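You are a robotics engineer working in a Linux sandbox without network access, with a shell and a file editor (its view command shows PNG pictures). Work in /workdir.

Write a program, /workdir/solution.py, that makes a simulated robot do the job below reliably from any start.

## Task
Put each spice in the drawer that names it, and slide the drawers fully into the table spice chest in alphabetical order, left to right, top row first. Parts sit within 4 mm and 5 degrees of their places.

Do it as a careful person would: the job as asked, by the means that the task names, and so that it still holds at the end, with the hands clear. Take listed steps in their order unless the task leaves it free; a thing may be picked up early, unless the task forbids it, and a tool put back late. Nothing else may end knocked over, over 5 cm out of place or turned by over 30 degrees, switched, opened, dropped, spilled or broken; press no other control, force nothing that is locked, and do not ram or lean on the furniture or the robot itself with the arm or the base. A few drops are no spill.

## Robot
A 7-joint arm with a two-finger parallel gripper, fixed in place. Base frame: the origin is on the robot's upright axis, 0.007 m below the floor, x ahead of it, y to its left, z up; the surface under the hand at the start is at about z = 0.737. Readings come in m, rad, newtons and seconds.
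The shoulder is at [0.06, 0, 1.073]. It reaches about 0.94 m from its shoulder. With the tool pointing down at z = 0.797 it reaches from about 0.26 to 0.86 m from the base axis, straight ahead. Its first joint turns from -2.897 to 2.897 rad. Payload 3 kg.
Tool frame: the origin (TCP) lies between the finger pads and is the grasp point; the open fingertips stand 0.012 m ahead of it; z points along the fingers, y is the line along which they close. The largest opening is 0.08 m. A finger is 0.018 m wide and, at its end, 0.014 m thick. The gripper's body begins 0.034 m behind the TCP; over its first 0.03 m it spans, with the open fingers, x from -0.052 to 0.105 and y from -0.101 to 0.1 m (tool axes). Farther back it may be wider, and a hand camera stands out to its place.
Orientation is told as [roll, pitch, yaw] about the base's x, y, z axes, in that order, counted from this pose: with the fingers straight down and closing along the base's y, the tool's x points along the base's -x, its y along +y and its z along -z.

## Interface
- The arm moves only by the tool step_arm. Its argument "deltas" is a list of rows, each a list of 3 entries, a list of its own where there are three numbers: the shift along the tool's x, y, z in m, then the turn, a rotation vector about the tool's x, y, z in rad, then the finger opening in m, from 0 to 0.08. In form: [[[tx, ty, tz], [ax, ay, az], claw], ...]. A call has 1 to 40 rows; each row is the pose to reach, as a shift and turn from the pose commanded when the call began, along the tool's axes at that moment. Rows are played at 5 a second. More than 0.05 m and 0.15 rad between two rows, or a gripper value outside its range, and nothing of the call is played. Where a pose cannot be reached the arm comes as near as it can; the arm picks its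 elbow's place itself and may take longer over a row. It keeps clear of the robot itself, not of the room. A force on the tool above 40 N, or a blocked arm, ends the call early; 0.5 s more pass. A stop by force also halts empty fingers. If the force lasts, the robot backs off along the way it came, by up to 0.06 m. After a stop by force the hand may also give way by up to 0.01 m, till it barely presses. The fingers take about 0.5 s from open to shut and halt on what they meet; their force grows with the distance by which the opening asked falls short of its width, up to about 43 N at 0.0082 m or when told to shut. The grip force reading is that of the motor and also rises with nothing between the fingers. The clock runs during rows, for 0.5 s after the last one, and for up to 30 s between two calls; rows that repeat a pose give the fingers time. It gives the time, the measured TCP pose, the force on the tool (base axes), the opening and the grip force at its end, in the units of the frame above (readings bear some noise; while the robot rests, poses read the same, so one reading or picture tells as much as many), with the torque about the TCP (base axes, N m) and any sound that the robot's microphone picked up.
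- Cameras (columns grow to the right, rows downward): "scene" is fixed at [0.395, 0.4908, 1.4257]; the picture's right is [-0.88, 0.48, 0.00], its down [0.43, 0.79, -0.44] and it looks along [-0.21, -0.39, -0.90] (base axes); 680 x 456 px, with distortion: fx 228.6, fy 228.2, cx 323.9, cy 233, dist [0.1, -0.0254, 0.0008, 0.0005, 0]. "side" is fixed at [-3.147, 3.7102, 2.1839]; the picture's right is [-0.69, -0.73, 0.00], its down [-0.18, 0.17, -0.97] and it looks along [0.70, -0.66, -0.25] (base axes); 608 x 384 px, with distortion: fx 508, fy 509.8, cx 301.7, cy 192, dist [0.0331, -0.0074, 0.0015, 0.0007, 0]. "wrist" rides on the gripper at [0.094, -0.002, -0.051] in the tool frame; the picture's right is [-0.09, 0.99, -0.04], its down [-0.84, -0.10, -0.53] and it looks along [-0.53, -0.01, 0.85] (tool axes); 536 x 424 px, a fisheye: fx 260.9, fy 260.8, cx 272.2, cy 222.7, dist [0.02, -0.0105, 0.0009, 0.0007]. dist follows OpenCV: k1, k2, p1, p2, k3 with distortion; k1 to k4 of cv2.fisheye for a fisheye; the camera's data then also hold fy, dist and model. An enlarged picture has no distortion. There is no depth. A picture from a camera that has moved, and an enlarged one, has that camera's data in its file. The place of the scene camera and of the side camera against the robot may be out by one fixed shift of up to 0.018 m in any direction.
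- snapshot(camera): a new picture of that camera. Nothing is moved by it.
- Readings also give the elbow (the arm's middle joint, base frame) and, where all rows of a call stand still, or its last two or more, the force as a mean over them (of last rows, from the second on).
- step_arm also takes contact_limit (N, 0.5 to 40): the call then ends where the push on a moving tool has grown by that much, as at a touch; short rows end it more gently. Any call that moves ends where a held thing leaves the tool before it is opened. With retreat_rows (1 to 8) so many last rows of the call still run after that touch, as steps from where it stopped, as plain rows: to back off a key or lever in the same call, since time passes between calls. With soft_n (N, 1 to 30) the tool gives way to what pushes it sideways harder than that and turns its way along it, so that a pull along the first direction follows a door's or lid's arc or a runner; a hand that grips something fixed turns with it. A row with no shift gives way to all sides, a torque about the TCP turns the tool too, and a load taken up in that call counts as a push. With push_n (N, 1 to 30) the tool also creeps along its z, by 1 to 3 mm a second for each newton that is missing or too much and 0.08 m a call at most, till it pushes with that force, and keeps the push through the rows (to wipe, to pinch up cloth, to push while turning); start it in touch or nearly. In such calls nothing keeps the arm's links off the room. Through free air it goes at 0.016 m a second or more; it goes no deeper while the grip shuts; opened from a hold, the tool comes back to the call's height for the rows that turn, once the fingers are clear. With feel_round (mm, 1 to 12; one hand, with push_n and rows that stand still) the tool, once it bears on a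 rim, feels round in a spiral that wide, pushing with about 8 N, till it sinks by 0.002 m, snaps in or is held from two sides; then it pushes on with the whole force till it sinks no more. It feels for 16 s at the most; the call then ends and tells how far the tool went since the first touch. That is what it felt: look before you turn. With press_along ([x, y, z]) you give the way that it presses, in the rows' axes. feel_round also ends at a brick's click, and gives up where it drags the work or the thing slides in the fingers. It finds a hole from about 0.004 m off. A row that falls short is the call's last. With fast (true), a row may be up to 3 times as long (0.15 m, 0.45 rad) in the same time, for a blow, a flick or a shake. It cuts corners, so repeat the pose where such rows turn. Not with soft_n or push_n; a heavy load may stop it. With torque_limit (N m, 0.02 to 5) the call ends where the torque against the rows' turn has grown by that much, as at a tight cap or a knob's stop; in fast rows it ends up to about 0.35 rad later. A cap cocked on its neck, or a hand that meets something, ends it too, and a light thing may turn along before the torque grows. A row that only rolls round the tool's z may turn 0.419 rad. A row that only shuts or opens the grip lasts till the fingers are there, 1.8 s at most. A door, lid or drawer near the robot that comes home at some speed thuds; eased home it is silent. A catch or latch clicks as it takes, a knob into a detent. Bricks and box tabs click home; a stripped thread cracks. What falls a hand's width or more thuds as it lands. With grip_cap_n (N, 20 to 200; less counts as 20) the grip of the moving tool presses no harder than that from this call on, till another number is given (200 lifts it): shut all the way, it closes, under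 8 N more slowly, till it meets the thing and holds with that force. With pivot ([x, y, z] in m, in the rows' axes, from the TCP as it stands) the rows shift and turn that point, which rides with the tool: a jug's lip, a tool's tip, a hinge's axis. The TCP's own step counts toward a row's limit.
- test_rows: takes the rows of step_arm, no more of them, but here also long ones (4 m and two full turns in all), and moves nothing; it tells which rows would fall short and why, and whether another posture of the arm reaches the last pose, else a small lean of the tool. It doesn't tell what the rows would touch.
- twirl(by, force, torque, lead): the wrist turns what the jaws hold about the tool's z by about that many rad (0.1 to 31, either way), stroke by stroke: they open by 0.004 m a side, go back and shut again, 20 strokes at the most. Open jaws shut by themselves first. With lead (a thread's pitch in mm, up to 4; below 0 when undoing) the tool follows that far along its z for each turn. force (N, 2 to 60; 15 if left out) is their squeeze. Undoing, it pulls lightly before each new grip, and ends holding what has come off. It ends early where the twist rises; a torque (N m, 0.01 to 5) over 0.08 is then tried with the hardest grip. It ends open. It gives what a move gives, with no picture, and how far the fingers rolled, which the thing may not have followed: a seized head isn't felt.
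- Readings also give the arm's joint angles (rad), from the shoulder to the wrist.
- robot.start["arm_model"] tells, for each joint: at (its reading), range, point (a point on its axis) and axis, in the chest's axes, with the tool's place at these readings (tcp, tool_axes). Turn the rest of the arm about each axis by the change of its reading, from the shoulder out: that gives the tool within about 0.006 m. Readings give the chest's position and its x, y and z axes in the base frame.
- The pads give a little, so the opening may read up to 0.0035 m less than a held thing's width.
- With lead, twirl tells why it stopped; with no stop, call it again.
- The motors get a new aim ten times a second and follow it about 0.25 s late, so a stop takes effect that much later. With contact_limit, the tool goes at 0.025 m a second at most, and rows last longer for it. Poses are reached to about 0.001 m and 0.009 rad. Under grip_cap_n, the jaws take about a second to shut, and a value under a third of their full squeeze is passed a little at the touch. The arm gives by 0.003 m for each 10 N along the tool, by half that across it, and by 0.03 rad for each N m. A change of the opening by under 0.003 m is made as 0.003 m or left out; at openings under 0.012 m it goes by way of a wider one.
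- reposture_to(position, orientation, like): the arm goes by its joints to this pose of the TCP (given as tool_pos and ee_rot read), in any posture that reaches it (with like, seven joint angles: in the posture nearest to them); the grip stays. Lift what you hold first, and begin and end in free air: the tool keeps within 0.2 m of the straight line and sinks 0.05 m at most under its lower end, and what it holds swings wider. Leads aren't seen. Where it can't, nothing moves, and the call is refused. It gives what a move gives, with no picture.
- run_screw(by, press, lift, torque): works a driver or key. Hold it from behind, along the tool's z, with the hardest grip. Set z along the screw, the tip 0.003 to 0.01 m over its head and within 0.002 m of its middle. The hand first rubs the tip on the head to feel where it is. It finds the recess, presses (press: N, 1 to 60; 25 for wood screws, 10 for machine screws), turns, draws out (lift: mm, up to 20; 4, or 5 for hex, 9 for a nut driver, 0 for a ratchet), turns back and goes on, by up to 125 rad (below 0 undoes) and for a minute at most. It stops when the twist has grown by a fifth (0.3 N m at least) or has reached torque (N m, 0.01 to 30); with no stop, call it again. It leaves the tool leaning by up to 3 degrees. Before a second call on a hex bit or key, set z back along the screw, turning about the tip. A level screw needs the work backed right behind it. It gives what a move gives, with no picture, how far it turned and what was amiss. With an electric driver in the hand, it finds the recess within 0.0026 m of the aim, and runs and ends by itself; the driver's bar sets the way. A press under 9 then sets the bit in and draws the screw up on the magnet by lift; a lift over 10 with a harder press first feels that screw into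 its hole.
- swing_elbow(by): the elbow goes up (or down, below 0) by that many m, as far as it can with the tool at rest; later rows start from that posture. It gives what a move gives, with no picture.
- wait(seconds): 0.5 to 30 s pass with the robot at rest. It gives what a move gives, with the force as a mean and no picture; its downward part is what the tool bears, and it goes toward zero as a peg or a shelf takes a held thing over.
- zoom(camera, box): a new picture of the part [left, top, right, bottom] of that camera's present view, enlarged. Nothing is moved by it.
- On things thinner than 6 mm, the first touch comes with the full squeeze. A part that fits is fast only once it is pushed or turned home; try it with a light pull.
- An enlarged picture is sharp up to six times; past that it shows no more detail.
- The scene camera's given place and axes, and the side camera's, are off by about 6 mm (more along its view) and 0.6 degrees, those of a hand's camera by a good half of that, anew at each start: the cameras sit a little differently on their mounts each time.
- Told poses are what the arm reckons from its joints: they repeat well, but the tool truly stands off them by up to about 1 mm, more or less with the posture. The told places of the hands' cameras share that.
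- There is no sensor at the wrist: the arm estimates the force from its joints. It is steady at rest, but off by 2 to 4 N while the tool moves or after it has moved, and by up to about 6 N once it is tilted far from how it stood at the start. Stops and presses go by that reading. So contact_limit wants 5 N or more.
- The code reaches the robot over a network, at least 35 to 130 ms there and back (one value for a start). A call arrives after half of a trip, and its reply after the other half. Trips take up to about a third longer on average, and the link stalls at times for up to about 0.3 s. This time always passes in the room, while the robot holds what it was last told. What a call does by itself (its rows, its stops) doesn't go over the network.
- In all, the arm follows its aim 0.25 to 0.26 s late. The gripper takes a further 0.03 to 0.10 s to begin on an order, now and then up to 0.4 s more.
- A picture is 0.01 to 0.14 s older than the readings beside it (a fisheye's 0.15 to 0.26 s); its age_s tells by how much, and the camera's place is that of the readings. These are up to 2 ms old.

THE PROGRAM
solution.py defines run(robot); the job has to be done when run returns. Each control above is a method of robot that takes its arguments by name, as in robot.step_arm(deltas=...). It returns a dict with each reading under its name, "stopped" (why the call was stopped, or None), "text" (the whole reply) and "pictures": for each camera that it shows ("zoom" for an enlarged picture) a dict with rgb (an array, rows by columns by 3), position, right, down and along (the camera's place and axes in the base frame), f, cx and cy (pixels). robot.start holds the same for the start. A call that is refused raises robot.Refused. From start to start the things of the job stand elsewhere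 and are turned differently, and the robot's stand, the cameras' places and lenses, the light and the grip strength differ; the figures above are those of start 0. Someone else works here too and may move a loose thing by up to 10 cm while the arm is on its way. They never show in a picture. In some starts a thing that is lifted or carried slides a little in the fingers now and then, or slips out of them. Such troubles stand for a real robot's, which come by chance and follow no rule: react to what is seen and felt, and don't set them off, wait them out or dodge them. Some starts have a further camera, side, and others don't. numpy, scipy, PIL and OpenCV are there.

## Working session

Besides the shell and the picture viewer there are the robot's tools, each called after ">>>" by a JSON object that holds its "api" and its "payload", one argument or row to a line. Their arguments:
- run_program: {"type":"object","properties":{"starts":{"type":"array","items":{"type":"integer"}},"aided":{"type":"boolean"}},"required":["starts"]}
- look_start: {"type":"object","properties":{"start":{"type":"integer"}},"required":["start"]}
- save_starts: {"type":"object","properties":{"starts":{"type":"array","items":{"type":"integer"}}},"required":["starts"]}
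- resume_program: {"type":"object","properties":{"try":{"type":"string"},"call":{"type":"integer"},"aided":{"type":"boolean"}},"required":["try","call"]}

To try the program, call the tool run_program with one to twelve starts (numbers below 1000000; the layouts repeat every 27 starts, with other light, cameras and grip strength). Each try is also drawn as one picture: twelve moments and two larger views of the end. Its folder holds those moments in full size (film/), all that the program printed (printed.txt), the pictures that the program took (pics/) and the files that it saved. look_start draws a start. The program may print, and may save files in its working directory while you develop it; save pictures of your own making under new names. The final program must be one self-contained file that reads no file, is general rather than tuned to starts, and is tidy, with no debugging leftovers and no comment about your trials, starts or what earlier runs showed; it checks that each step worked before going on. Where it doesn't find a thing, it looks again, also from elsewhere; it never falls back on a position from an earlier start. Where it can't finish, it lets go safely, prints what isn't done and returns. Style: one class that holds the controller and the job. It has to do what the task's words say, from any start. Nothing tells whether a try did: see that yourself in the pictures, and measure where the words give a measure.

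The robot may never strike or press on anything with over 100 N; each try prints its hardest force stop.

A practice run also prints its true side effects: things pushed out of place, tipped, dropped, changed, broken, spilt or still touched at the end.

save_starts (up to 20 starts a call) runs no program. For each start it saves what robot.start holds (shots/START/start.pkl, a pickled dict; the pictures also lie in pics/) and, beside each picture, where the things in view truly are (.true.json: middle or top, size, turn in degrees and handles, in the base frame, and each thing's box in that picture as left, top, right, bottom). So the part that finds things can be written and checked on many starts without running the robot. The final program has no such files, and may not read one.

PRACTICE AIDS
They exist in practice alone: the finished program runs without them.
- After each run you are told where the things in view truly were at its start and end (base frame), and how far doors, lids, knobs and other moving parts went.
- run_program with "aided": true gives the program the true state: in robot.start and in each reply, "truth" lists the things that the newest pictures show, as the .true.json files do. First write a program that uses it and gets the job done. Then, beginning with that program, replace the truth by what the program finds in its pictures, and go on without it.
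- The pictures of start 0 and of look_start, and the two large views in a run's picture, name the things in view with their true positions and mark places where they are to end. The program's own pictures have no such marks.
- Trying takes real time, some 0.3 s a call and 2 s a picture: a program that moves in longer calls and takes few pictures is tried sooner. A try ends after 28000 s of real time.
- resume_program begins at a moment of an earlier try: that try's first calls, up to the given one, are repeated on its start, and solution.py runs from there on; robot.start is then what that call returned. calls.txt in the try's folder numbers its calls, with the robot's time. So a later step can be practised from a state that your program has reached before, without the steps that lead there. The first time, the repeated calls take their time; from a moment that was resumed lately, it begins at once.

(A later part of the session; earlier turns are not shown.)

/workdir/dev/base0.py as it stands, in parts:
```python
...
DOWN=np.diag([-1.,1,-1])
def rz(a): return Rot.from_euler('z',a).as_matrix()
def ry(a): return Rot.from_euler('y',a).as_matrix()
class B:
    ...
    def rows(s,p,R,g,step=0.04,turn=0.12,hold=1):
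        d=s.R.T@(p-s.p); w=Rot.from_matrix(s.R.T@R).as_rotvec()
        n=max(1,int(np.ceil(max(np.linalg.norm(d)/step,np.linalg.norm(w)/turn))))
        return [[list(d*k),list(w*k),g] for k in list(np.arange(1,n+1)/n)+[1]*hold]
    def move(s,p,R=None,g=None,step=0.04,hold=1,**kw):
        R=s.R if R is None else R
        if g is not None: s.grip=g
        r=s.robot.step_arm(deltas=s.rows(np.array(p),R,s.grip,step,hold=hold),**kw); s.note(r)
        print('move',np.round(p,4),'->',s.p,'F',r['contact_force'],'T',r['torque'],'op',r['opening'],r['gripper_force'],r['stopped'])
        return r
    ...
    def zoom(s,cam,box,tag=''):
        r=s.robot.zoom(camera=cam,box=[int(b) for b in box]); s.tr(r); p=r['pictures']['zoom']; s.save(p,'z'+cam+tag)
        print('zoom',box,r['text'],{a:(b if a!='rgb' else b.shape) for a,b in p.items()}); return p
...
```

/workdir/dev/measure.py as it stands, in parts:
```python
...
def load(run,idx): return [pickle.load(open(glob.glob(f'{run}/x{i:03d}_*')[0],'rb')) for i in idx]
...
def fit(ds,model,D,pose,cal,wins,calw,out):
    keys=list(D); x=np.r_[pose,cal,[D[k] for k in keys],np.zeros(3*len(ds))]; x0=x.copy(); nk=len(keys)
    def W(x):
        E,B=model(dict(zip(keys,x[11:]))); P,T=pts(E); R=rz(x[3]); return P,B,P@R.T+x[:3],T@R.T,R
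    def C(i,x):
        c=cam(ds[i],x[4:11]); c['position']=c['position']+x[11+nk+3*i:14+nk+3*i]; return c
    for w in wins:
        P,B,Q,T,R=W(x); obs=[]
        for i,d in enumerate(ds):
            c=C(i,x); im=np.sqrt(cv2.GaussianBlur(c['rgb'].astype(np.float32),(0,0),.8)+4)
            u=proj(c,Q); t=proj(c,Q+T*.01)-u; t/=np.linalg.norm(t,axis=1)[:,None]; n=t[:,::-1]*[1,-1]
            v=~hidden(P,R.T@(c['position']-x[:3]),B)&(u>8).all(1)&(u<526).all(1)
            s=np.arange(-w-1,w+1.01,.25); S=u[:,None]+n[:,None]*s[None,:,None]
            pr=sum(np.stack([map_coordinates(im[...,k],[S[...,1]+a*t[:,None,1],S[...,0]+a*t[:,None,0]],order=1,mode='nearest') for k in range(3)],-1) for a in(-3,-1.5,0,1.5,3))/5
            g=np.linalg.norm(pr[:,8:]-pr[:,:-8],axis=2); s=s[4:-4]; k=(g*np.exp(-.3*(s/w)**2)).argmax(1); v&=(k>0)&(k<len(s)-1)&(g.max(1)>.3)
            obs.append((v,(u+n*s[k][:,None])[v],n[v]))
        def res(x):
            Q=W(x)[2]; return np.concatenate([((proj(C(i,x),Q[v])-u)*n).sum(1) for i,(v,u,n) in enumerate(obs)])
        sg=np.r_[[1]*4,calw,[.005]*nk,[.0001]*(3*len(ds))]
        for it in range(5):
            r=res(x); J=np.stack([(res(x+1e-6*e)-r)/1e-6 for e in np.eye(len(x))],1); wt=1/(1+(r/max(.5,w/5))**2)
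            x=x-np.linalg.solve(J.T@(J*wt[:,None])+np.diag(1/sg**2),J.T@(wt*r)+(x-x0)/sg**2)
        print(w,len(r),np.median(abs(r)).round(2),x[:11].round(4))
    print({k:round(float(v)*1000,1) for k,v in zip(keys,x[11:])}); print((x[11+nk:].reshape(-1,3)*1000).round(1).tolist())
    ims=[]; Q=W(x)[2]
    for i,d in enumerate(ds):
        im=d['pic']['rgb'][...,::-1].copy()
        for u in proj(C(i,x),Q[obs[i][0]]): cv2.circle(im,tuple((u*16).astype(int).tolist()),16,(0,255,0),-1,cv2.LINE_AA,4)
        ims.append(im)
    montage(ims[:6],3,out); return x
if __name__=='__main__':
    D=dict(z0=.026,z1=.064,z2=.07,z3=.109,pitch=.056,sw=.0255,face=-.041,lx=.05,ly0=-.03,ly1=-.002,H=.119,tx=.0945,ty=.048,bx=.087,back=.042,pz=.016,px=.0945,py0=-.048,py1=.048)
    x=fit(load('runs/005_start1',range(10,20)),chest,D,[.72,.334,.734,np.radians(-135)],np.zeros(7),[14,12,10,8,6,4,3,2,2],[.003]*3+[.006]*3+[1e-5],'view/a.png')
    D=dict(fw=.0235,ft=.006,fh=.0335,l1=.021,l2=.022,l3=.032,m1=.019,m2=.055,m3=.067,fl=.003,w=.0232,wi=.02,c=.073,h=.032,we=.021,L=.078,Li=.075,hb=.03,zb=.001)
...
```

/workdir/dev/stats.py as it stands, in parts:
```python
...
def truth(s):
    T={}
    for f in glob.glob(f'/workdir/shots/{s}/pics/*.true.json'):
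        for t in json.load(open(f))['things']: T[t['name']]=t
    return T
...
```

View /workdir/view/a.png

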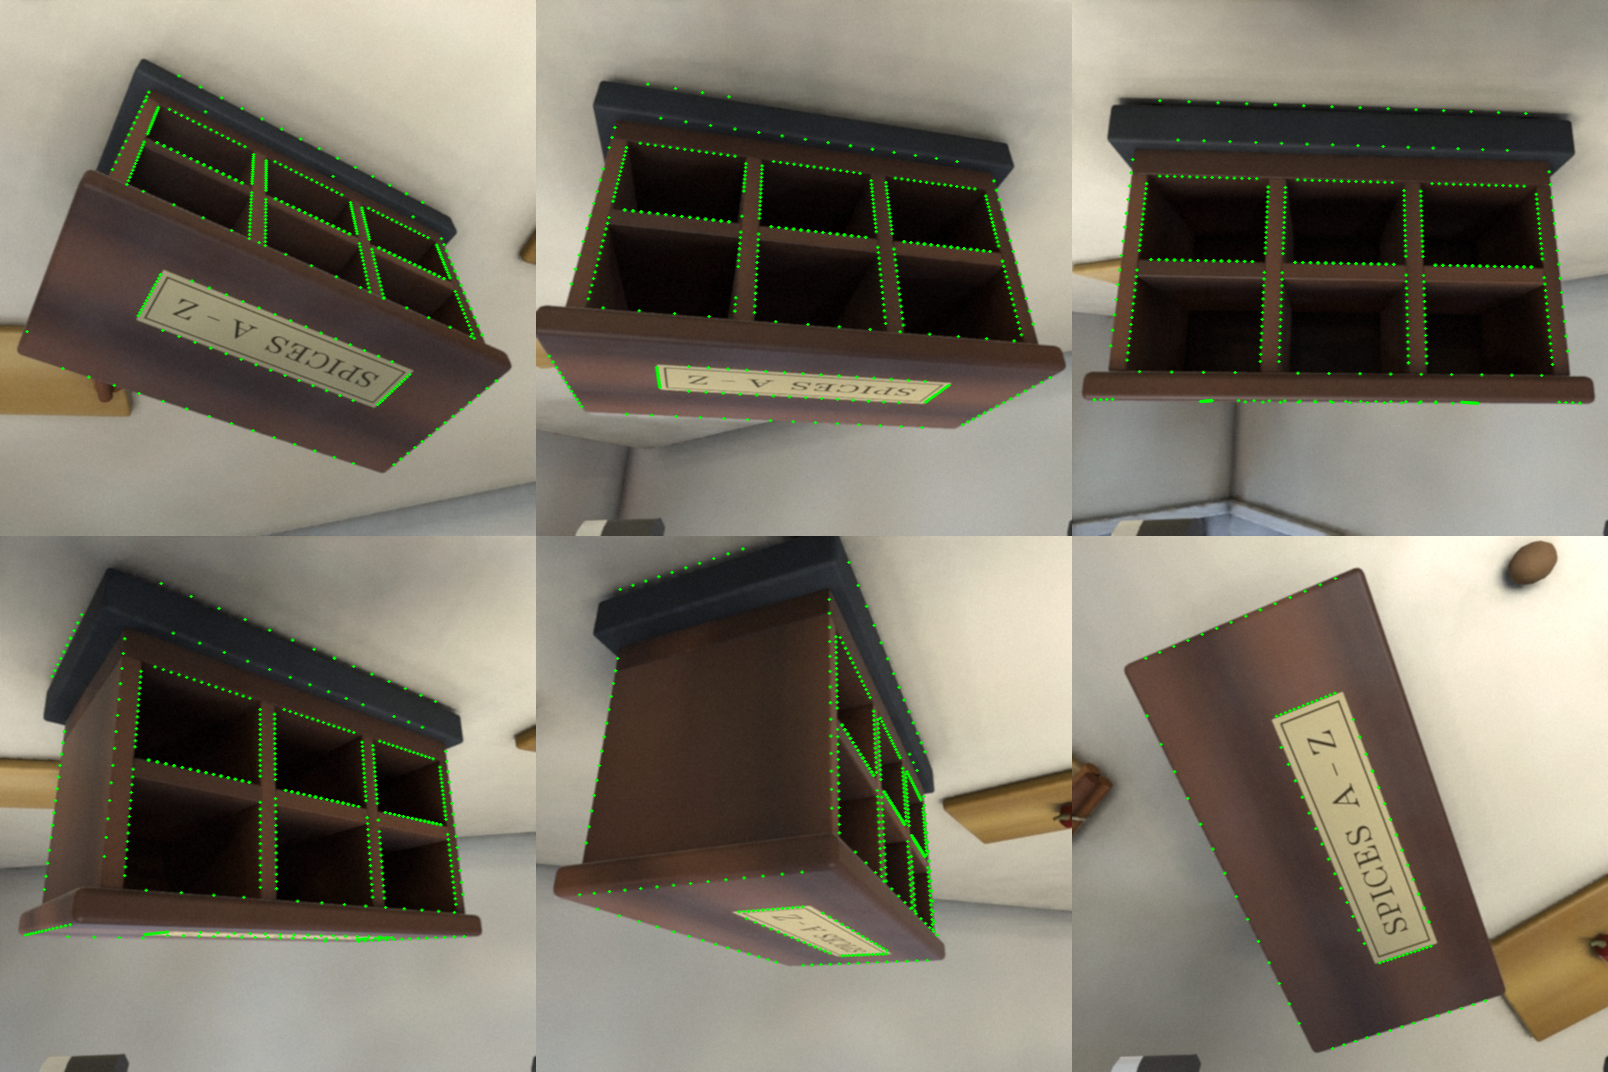

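View /workdir/view/b.png

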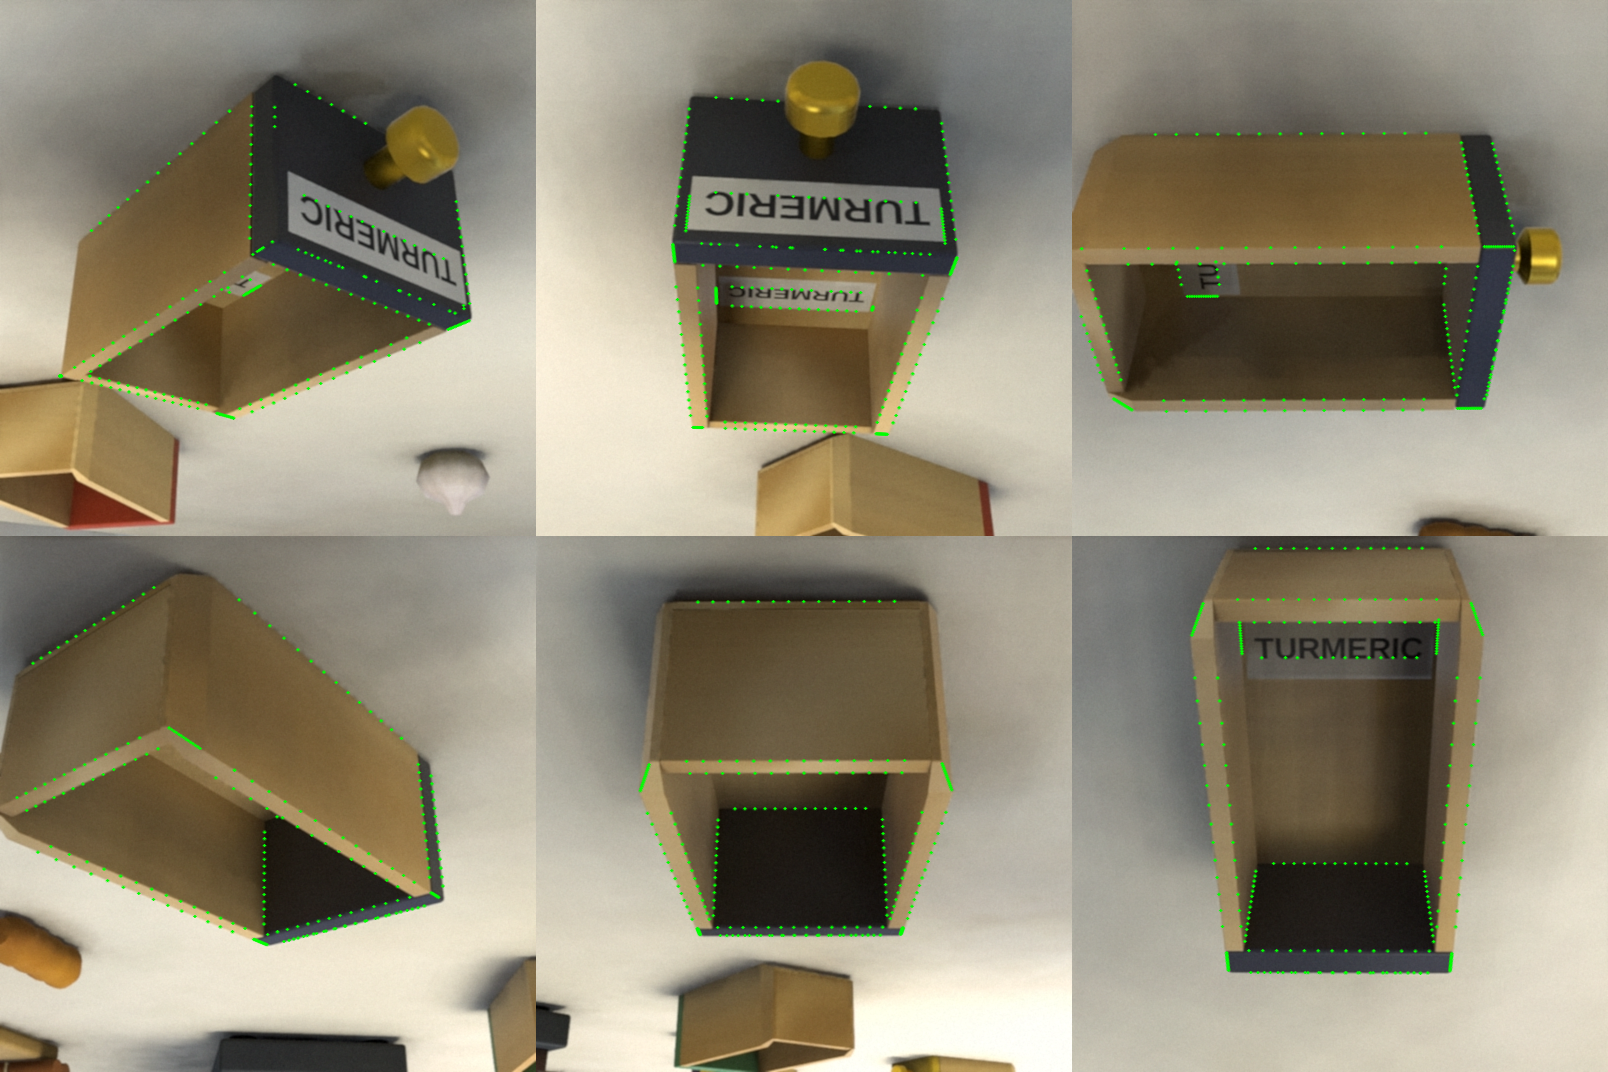

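```bash
cd /workdir; cat > dev/m2.py <<'E'
import re,sys
src=open('/workdir/dev/measure.py').read().split("if __name__")[0]
for nm,ex in (('gamma',"im=cv2.GaussianBlur(c['rgb'].astype(np.float32),(0,0),.6)/10"),('lin',"im=cv2.GaussianBlur((c['rgb'].astype(np.float32)/255)**2.2,(0,0),.6)*200")):
    exec(src.replace("im=np.sqrt(cv2.GaussianBlur(c['rgb'].astype(np.float32),(0,0),.8)+4)",ex).replace("        print(w,len(r)","    print(w,len(r)"))
    np.set_printoptions(suppress=True,linewidth=200); print(nm)
    D=dict(z0=.0316,z1=.0663,z2=.0735,z3=.1086,pitch=.055,sw=.0241,face=-.0425,lx=.056,ly0=-.025,ly1=.0036,H=.119,tx=.092,ty=.0455,bx=.0857,back=.043,pz=.0215,px=.095,py0=-.047,py1=.048)
    x=fit(load('runs/005_start1',range(10,22)),chest,D,[.7203,.3334,.735,-2.359],[.0017,-.001,.0043,-.0024,-.004,0,0],[5,4,3,2,2],[.003]*3+[.006]*3+[1e-5],'view/a.png')
    D=dict(fw=.0232,ft=.006,fh=.0333,l1=.021,l2=.0195,l3=.0315,m1=.019,m2=.054,m3=.066,fl=.0037,w=.0232,wi=.0195,c=.073,h=.0333,we=.021,L=.0788,Li=.075,hb=.0308,zb=.002)
    fit(load('runs/005_start1',range(22,29)),drawer,D,[.5,.0653,x[2],np.pi],x[4:11],[7,6,4,3,3,2],[.003]*3+[.006]*3+[1e-5],'view/b.png')
E
python3 dev/m2.py; python3 - <<'E'
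import sys; sys.path.insert(0,'/workdir/dev')
from stats import *
A=[]
for s in range(27):
    T=truth(s); c=T.get('table spice chest'); 
    if c: A.append(np.r_[c['size'],T['chilli spice drawer']['size']]/c['size'][0]*194)
print(np.mean(A,0))
E
```

```text
gamma
2 4674 0.24 [ 0.7204  0.3334  0.7343 -2.3583  0.0016 -0.0007  0.0044 -0.0008 -0.0037 -0.0006 -0.    ]
{'z0': 32.2, 'z1': 67.1, 'z2': 74.1, 'z3': 109.3, 'pitch': 55.1, 'sw': 24.2, 'face': -42.5, 'lx': 56.1, 'ly0': -25.2, 'ly1': 3.3, 'H': 119.8, 'tx': 91.7, 'ty': 45.3, 'bx': 85.8, 'back': 43.1, 'pz': 20.5, 'px': 94.9, 'py0': -47.0, 'py1': 48.0}
[[-0.0, 0.0, -0.0], [-0.0, -0.1, -0.0], [-0.1, -0.1, 0.1], [-0.0, -0.0, -0.0], [0.0, -0.0, -0.0], [0.1, 0.0, 0.1], [0.0, 0.2, 0.0], [-0.0, -0.1, -0.1], [-0.0, 0.0, -0.2], [-0.1, -0.1, -0.1], [0.1, -0.1, 0.2], [0.1, 0.1, 0.0]]
2 1711 0.24 [ 0.5001  0.0654  0.7345  3.1422  0.0011 -0.0011  0.0051 -0.0028 -0.0019 -0.0009 -0.    ]
{'fw': 23.1, 'ft': 6.2, 'fh': 33.2, 'l1': 21.2, 'l2': 19.2, 'l3': 30.6, 'm1': 19.5, 'm2': 53.3, 'm3': 66.5, 'fl': 3.7, 'w': 23.3, 'wi': 19.6, 'c': 73.5, 'h': 33.4, 'we': 20.9, 'L': 79.0, 'Li': 75.3, 'hb': 31.0, 'zb': 2.0}
[[-0.1, -0.1, 0.1], [-0.0, 0.0, 0.0], [0.0, 0.0, 0.1], [0.1, -0.1, 0.1], [0.0, -0.1, -0.0], [0.0, -0.1, -0.2], [-0.1, 0.3, -0.1]]
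lin
2 4663 0.24 [ 0.7205  0.3333  0.7341 -2.3574  0.0015 -0.0007  0.0045 -0.001  -0.0035 -0.0013 -0.    ]
{'z0': 32.5, 'z1': 67.6, 'z2': 74.3, 'z3': 109.7, 'pitch': 55.1, 'sw': 24.4, 'face': -42.6, 'lx': 56.0, 'ly0': -25.2, 'ly1': 3.0, 'H': 120.1, 'tx': 91.8, 'ty': 45.3, 'bx': 85.8, 'back': 43.1, 'pz': 20.9, 'px': 95.1, 'py0': -47.1, 'py1': 48.0}
[[-0.0, 0.0, -0.0], [-0.0, -0.1, -0.0], [-0.1, -0.1, 0.0], [-0.0, -0.0, -0.0], [0.0, -0.0, -0.0], [0.1, 0.0, 0.1], [0.0, 0.2, 0.0], [0.0, -0.1, -0.1], [-0.0, 0.1, -0.2], [-0.1, -0.1, -0.1], [0.0, -0.1, 0.3], [0.1, 0.1, 0.1]]
2 1690 0.22 [ 0.5001  0.0655  0.7343  3.1408  0.0012 -0.0012  0.005  -0.0031 -0.0027  0.0001 -0.    ]
{'fw': 23.2, 'ft': 6.3, 'fh': 33.4, 'l1': 21.1, 'l2': 19.4, 'l3': 30.7, 'm1': 19.5, 'm2': 53.5, 'm3': 66.6, 'fl': 3.8, 'w': 23.3, 'wi': 19.7, 'c': 73.6, 'h': 33.5, 'we': 20.9, 'L': 79.1, 'Li': 75.5, 'hb': 31.1, 'zb': 2.1}
[[-0.0, -0.1, 0.1], [-0.0, 0.0, -0.0], [0.0, -0.0, 0.1], [0.1, -0.1, 0.1], [-0.0, -0.0, -0.0], [0.0, -0.1, -0.2], [-0.1, 0.3, -0.1]]
[194.          99.03298858 121.92441789  47.44437265  96.21164514
  34.33538413]
```

```bash
cd /workdir; cat dev/base0.py > solution.py; cat >> solution.py <<'E'
def run(robot):
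    b=B(robot)
    b.zoom('side',[290,100,440,200])
    az=-0.35; d=np.array([np.cos(az),np.sin(az),0]); S=np.array([.06,0,0])
    b.move(S+d*.6+[0,0,1.0],rz(az+1.5)@DOWN)
    R=rz(az)@ry(-.78)@rz(np.pi)@DOWN
    b.move(S+d*.78+[0,0,.9],R)
    b.move(S+d*.82+[0,0,.78],R)
    for r in (.86,.88,.885,.89,.895,.9,.92):
        o=robot.test_rows(deltas=b.rows(S+d*r+[0,0,.78],R,.08,hold=0)); print(r,{k:v for k,v in o.items() if k not in('truth',)})
    for r in (.86,.875,.885,.89,.895,.9,.91,.85):
        o=b.move(S+d*r+[0,0,.78],R,step=.01,hold=2); print(np.hypot(*(b.p-S)[:2]),np.linalg.norm(b.p-[.06,0,1.073]),b.q,Rot.from_matrix(b.R.T@R).magnitude(),o['text'][:o['text'].find('time')],o['text'][o['text'].find('chest axes')+60:])
    P=S+d*.75+[0,0,.85]
    for i in range(4): b.move(P,R,hold=1); print(Rot.from_matrix(b.R.T@R).as_rotvec().round(4))
    P=P+[.002,0,0]
    for i in range(3): b.move(P,R,hold=1); print(Rot.from_matrix(b.R.T@R).as_rotvec().round(4))
    o=robot.test_rows(deltas=[[[0,0,0],[0,0,-1.],.08],[[0,0,0],[0,0,1.],.08],[[0,0,0],[0,0,4.],.08]]); print(o['text'])
    R=rz(az+np.pi)@DOWN
    b.move(S+d*.72+[0,0,.77],R,0.03)
    o=b.move(S+d*.72+[0,0,.73],R,step=.004,contact_limit=6); print(o['text'])
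    o=robot.step_arm(deltas=[[[0,0,0],[0,0,0],.03]]*2); print(o['tool_pos'],o['contact_force'])
    o=robot.step_arm(deltas=[[[0,0,-.01],[0,0,0],.03]]*2); print(o['tool_pos'],o['contact_force'])
E
```

```text
(no output)
```

>>> {"api": "run_program", "payload": {
  "starts": [1]
}}

```text
start 1: the program ran to its end; ended at 35 s after 31 calls; force stops 0; side effects: none; picture: runs/006_start1/film.png
truly, at the start (base frame, m): chilli spice drawer middle [0.544, -0.129, 0.751], turned 54.0 degrees; dried chilli middle [0.751, 0.559, 0.751], turned -7.0 degrees; cinnamon spice drawer middle [0.476, 0.702, 0.751], turned 136.0 degrees; cinnamon bundle middle [0.798, 0.192, 0.754], turned 70.0 degrees; garlic spice drawer middle [0.524, 0.263, 0.751], turned 144.0 degrees; small garlic bulb middle [0.687, -0.074, 0.747], turned -45.0 degrees; ginger spice drawer middle [0.399, 0.493, 0.751], turned 59.0 degrees; ginger root middle [0.64, 0.604, 0.752], turned 61.0 degrees; nutmeg spice drawer middle [0.547, 0.503, 0.751], turned 27.0 degrees; large nutmeg middle [0.566, 0.382, 0.744], turned 48.0 degrees; turmeric spice drawer middle [0.5, 0.034, 0.751], turned 180.0 degrees; turmeric finger middle [0.641, 0.084, 0.742], turned 159.0 degrees; table spice chest middle [0.72, 0.334, 0.794], turned -135.0 degrees
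truly, at the end (base frame, m): chilli spice drawer middle [0.544, -0.129, 0.751], turned 54.0 degrees; dried chilli middle [0.751, 0.559, 0.751], turned -7.0 degrees; cinnamon spice drawer middle [0.476, 0.702, 0.751], turned 136.0 degrees; cinnamon bundle middle [0.798, 0.192, 0.754], turned 70.0 degrees; garlic spice drawer middle [0.524, 0.263, 0.751], turned 144.0 degrees; small garlic bulb middle [0.687, -0.074, 0.747], turned -45.0 degrees; ginger spice drawer middle [0.399, 0.493, 0.751], turned 59.0 degrees; ginger root middle [0.64, 0.604, 0.752], turned 61.0 degrees; nutmeg spice drawer middle [0.547, 0.503, 0.751], turned 27.0 degrees; large nutmeg middle [0.566, 0.382, 0.744], turned 48.0 degrees; turmeric spice drawer middle [0.5, 0.034, 0.751], turned 180.0 degrees; turmeric finger middle [0.641, 0.084, 0.742], turned 159.0 degrees; beech spice board middle [0.791, 0.088, 0.739], turned -108.0 degrees
78  ] -> [ 0.9023 -0.3076  0.7801] F [2.0, -0.1, -1.9] T [0.13, 0.03, 0.19] op 0.08 0.0 None
0.896709010772168 0.9433331648998672 [-0.384  1.642  0.117  0.408 -0.171  0.309 -3.093] 0.004668544635284387  0]]
move [ 0.8585 -0.2915  0.78  ] -> [ 0.8588 -0.2913  0.7808] F [3.2, -1.5, -0.2] T [0.24, 0.37, 0.25] op 0.08 0.0 None
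0.8502570964126086 0.8990650532636667 [-0.408  1.243  0.031  1.161 -0.346 -0.044 -2.85 ] 0.0028521866735035832  0]]
move [ 0.7645 -0.2572  0.85  ] -> [ 0.7639 -0.2575  0.8496] F [1.9, 2.6, -1.6] T [0.11, 0.11, -0.11] op 0.08 0.0 None
[0.001 0.002 0.001]
move [ 0.7645 -0.2572  0.85  ] -> [ 0.7655 -0.2576  0.8508] F [1.5, 2.8, -0.6] T [-0.07, 0.31, -0.16] op 0.08 0.0 None
[0.0017 0.003  0.0003]
move [ 0.7645 -0.2572  0.85  ] -> [ 0.7647 -0.257   0.8495] F [1.5, 3.3, -0.6] T [-0.01, 0.11, -0.12] op 0.08 0.0 None
[0.0017 0.003  0.0003]
move [ 0.7645 -0.2572  0.85  ] -> [ 0.7643 -0.2569  0.8502] F [1.6, 2.7, -0.7] T [0.05, 0.11, -0.19] op 0.08 0.0 None
[-0.0018 -0.009  -0.0032]
move [ 0.7665 -0.2572  0.85  ] -> [ 0.7667 -0.2568  0.8499] F [1.9, 2.9, -1.4] T [0.05, 0.11, -0.17] op 0.08 0.0 None
[0.0017 0.003  0.0003]
move [ 0.7665 -0.2572  0.85  ] -> [ 0.7657 -0.2575  0.8498] F [1.1, 3.0, -1.8] T [0.0, 0.04, -0.13] op 0.08 0.1 None
[0.0017 0.003  0.0003]
move [ 0.7665 -0.2572  0.85  ] -> [ 0.7674 -0.257   0.8499] F [1.4, 2.3, -1.6] T [0.01, 0.15, -0.07] op 0.08 0.0 None
[-0.011  0.     0.001]
every row is in reach
move [ 0.7363 -0.2469  0.77  ] -> [ 0.7366 -0.247   0.7703] F [1.5, 3.5, 0.5] T [-0.12, 0.18, -0.16] op 0.0296 0.1 None
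move [ 0.7363 -0.2469  0.73  ] -> [ 0.7358 -0.2467  0.7468] F [1.9, 2.4, 0.0] T [0.07, 0.47, 0.13] op 0.0296 0.1 stopped in row 9: the force on the tool changed by as much as was asked; the commanded pose now lies on the row's line, as far along as the tool got
time: 33.2
tool_pos: [0.7358, -0.2467, 0.7468]
ee_rot: [0.001, -0.003, 2.792]
contact_force: [1.9, 2.4, 0.0]
torque: [0.07, 0.47, 0.13]
opening: 0.0296
gripper_force: 0.1
joint angles: [-0.531, 1.009, 0.229, 1.393, -0.279, 0.775, -2.997]
elbow: [0.3369, -0.1411, 1.1739]
joints allow a turn about the tool's z of: [5.585, -0.873]
chest position: [-0.0, 0.0001, 1.0729]
chest axes: [[1.0, 0.0, 0.0], [0.0, 1.0, 0.0], [0.0, 0.0, 1.0]]
stopped in row 9: the force on the tool changed by as much as was asked; the commanded pose now lies on the row's line, as far along as the tool got
[0.7359, -0.2467, 0.7468] [2.6, 2.5, -0.6]
[0.7359, -0.2468, 0.7564] [1.0, 2.2, 0.2]
```

```bash
cd /workdir; cut -c1-520 runs/006_start1/printed.txt | head -44; cp runs/006_start1/pics/*zoom.png view/a.png
```

```text
zoom [290, 100, 440, 200] 3.85 times; it has an f, cx and cy of its own {'position': array([0.4786, 4.9241, 2.2271]), 'right': array([-0.9999, -0.0152,  0.    ]), 'down': array([-0.0042,  0.2801, -0.96  ]), 'along': array([ 0.0146, -0.9599, -0.2801]), 'f': 2058.1, 'cx': 63.8, 'cy': 315.4, 'age_s': 0.036, 'rgb': (384, 608, 3)}
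move [ 0.6236 -0.2057  1.    ] -> [ 0.6234 -0.2058  1.0003] F [-0.2, 1.9, 2.1] T [0.07, -0.09, 0.19] op 0.08 0.0 None
move [ 0.7927 -0.2675  0.9   ] -> [ 0.7928 -0.2679  0.9001] F [0.4, -0.4, -0.8] T [0.27, 0.13, 0.06] op 0.08 0.0 None
move [ 0.8303 -0.2812  0.78  ] -> [ 0.8293 -0.2809  0.7807] F [1.9, 0.7, -1.3] T [0.15, 0.27, -0.01] op 0.08 0.1 None
0.86 {'stopped': None, 'text': 'every row is in reach', 'every row is in reach': '', 'pictures': {}}
0.88 {'stopped': None, 'text': 'every row is in reach', 'every row is in reach': '', 'pictures': {}}
0.885 {'stopped': None, 'text': 'every row is in reach', 'every row is in reach': '', 'pictures': {}}
0.89 {'stopped': None, 'text': 'every row is in reach', 'every row is in reach': '', 'pictures': {}}
0.895 {'stopped': None, 'text': 'every row is in reach', 'every row is in reach': '', 'pictures': {}}
0.9 {'stopped': None, 'text': 'would fall short: row 3 (row 3: the arm is stretched; short by 0.004 m and 0.0 rad; no clear posture reaches the last pose from here)', 'would fall short': 'row 3 (row 3: the arm is stretched; short by 0.004 m and 0.0 rad; no clear posture reaches the last pose from here)', 'pictures': {}}
0.92 {'stopped': None, 'text': 'would fall short: row 3 (row 3: the arm is stretched; short by 0.024 m and 0.0 rad; no clear posture reaches the last pose from here)', 'would fall short': 'row 3 (row 3: the arm is stretched; short by 0.024 m and 0.0 rad; no clear posture reaches the last pose from here)', 'pictures': {}}
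move [ 0.8679 -0.2949  0.78  ] -> [ 0.8687 -0.2949  0.7799] F [1.2, 3.6, -0.5] T [0.0, 0.05, 0.01] op 0.08 0.1 None
0.8607913219822793 0.9093235452796765 [-0.41   1.286  0.052  1.079 -0.284  0.    -2.923] 0.004184097688421265  0]]
move [ 0.882 -0.3    0.78 ] -> [ 0.8822 -0.2997  0.7797] F [1.6, 1.5, 0.5] T [0.03, 0.17, 0.0] op 0.08 0.0 None
0.875118809076802 0.922961440147962 [-0.419  1.36   0.086  0.939 -0.284  0.07  -2.951] 0.004184097688421265  0]]
move [ 0.8913 -0.3035  0.78  ] -> [ 0.8911 -0.3031  0.7805] F [2.5, -1.1, -0.7] T [0.22, 0.13, 0.17] op 0.08 0.1 None
0.8846450248546023 0.9317473208976776 [-0.419  1.422  0.105  0.82  -0.281  0.12  -2.974] 0.006464928410490993  0]]
move [ 0.896  -0.3052  0.78  ] -> [ 0.896  -0.3056  0.7795] F [2.5, 0.3, -1.1] T [0.21, 0.0, 0.17] op 0.08 0.0 None
0.8901052522033561 0.937245757525741 [-0.41   1.477  0.108  0.712 -0.272  0.187 -2.985] 0.01140869103705603  0]]
move [ 0.9007 -0.3069  0.78  ] -> [ 0.901  -0.3069  0.7799] F [2.3, 0.4, -1.7] T [-0.06, 0.11, 0.06] op 0.08 0.0 None
0.8952477925133353 0.9420064861772449 [-0.412  1.545  0.141  0.592 -0.26   0.229 -3.03 ] 0.004668544635284387  0]]
move [ 0.9054 -0.3086  0.78  ] -> [ 0.9024 -0.3074  0.7803] F [1.8, 0.2, -2.1] T [0.1, 0.01, 0.18] op 0.08 0.0 None
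0.8967343642350281 0.943295187096807 [-0.384  1.642  0.119  0.408 -0.171  0.311 -3.094] 0.004020687861133391  0]]
move [ 0.9148 -0.312   0.78  ] -> [ 0.9023 -0.3076  0.7801] F [2.0, -0.1, -1.9] T [0.13, 0.03, 0.19] op 0.08 0.0 None
0.896709010772168 0.9433331648998672 [-0.384  1.642  0.117  0.408 -0.171  0.309 -3.093] 0.004668544635284387  0]]
move [ 0.8585 -0.2915  0.78  ] -> [ 0.8588 -0.2913  0.7808] F [3.2, -1.5, -0.2] T [0.24, 0.37, 0.25] op 0.08 0.0 None
0.8502570964126086 0.8990650532636667 [-0.408  1.243  0.031  1.161 -0.346 -0.044 -2.85 ] 0.0028521866735035832  0]]
move [ 0.7645 -0.2572  0.85  ] -> [ 0.7639 -0.2575  0.8496] F [1.9, 2.6, -1.6] T [0.11, 0.11, -0.11] op 0.08 0.0 None
[0.001 0.002 0.001]
move [ 0.7645 -0.2572  0.85  ] -> [ 0.7655 -0.2576  0.8508] F [1.5, 2.8, -0.6] T [-0.07, 0.31, -0.16] op 0.08 0.0 None
[0.0017 0.003  0.0003]
move [ 0.7645 -0.2572  0.85  ] -> [ 0.7647 -0.257   0.8495] F [1.5, 3.3, -0.6] T [-0.01, 0.11, -0.12] op 0.08 0.0 None
[0.0017 0.003  0.0003]
move [ 0.7645 -0.2572  0.85  ] -> [ 0.7643 -0.2569  0.8502] F [1.6, 2.7, -0.7] T [0.05, 0.11, -0.19] op 0.08 0.0 None
[-0.0018 -0.009  -0.0032]
move [ 0.7665 -0.2572  0.85  ] -> [ 0.7667 -0.2568  0.8499] F [1.9, 2.9, -1.4] T [0.05, 0.11, -0.17] op 0.08 0.0 None
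[0.0017 0.003  0.0003]
move [ 0.7665 -0.2572  0.85  ] -> [ 0.7657 -0.2575  0.8498] F [1.1, 3.0, -1.8] T [0.0, 0.04, -0.13] op 0.08 0.1 None
[0.0017 0.003  0.0003]
move [ 0.7665 -0.2572  0.85  ] -> [ 0.7674 -0.257   0.8499] F [1.4, 2.3, -1.6] T [0.01, 0.15, -0.07] op 0.08 0.0 None
[-0.011  0.     0.001]
every row is in reach
move [ 0.7363 -0.2469  0.77  ] -> [ 0.7366 -0.247   0.7703] F [1.5, 3.5, 0.5] T [-0.12, 0.18, -0.16] op 0.0296 0.1 None
move [ 0.7363 -0.2469  0.73  ] -> [ 0.7358 -0.2467  0.7468] F [1.9, 2.4, 0.0] T [0.07, 0.47, 0.13] op 0.0296 0.1 stopped in row 9: the force on the tool changed by as much as was asked; the commanded pose now lies on the row's line, as far along as the tool got
```

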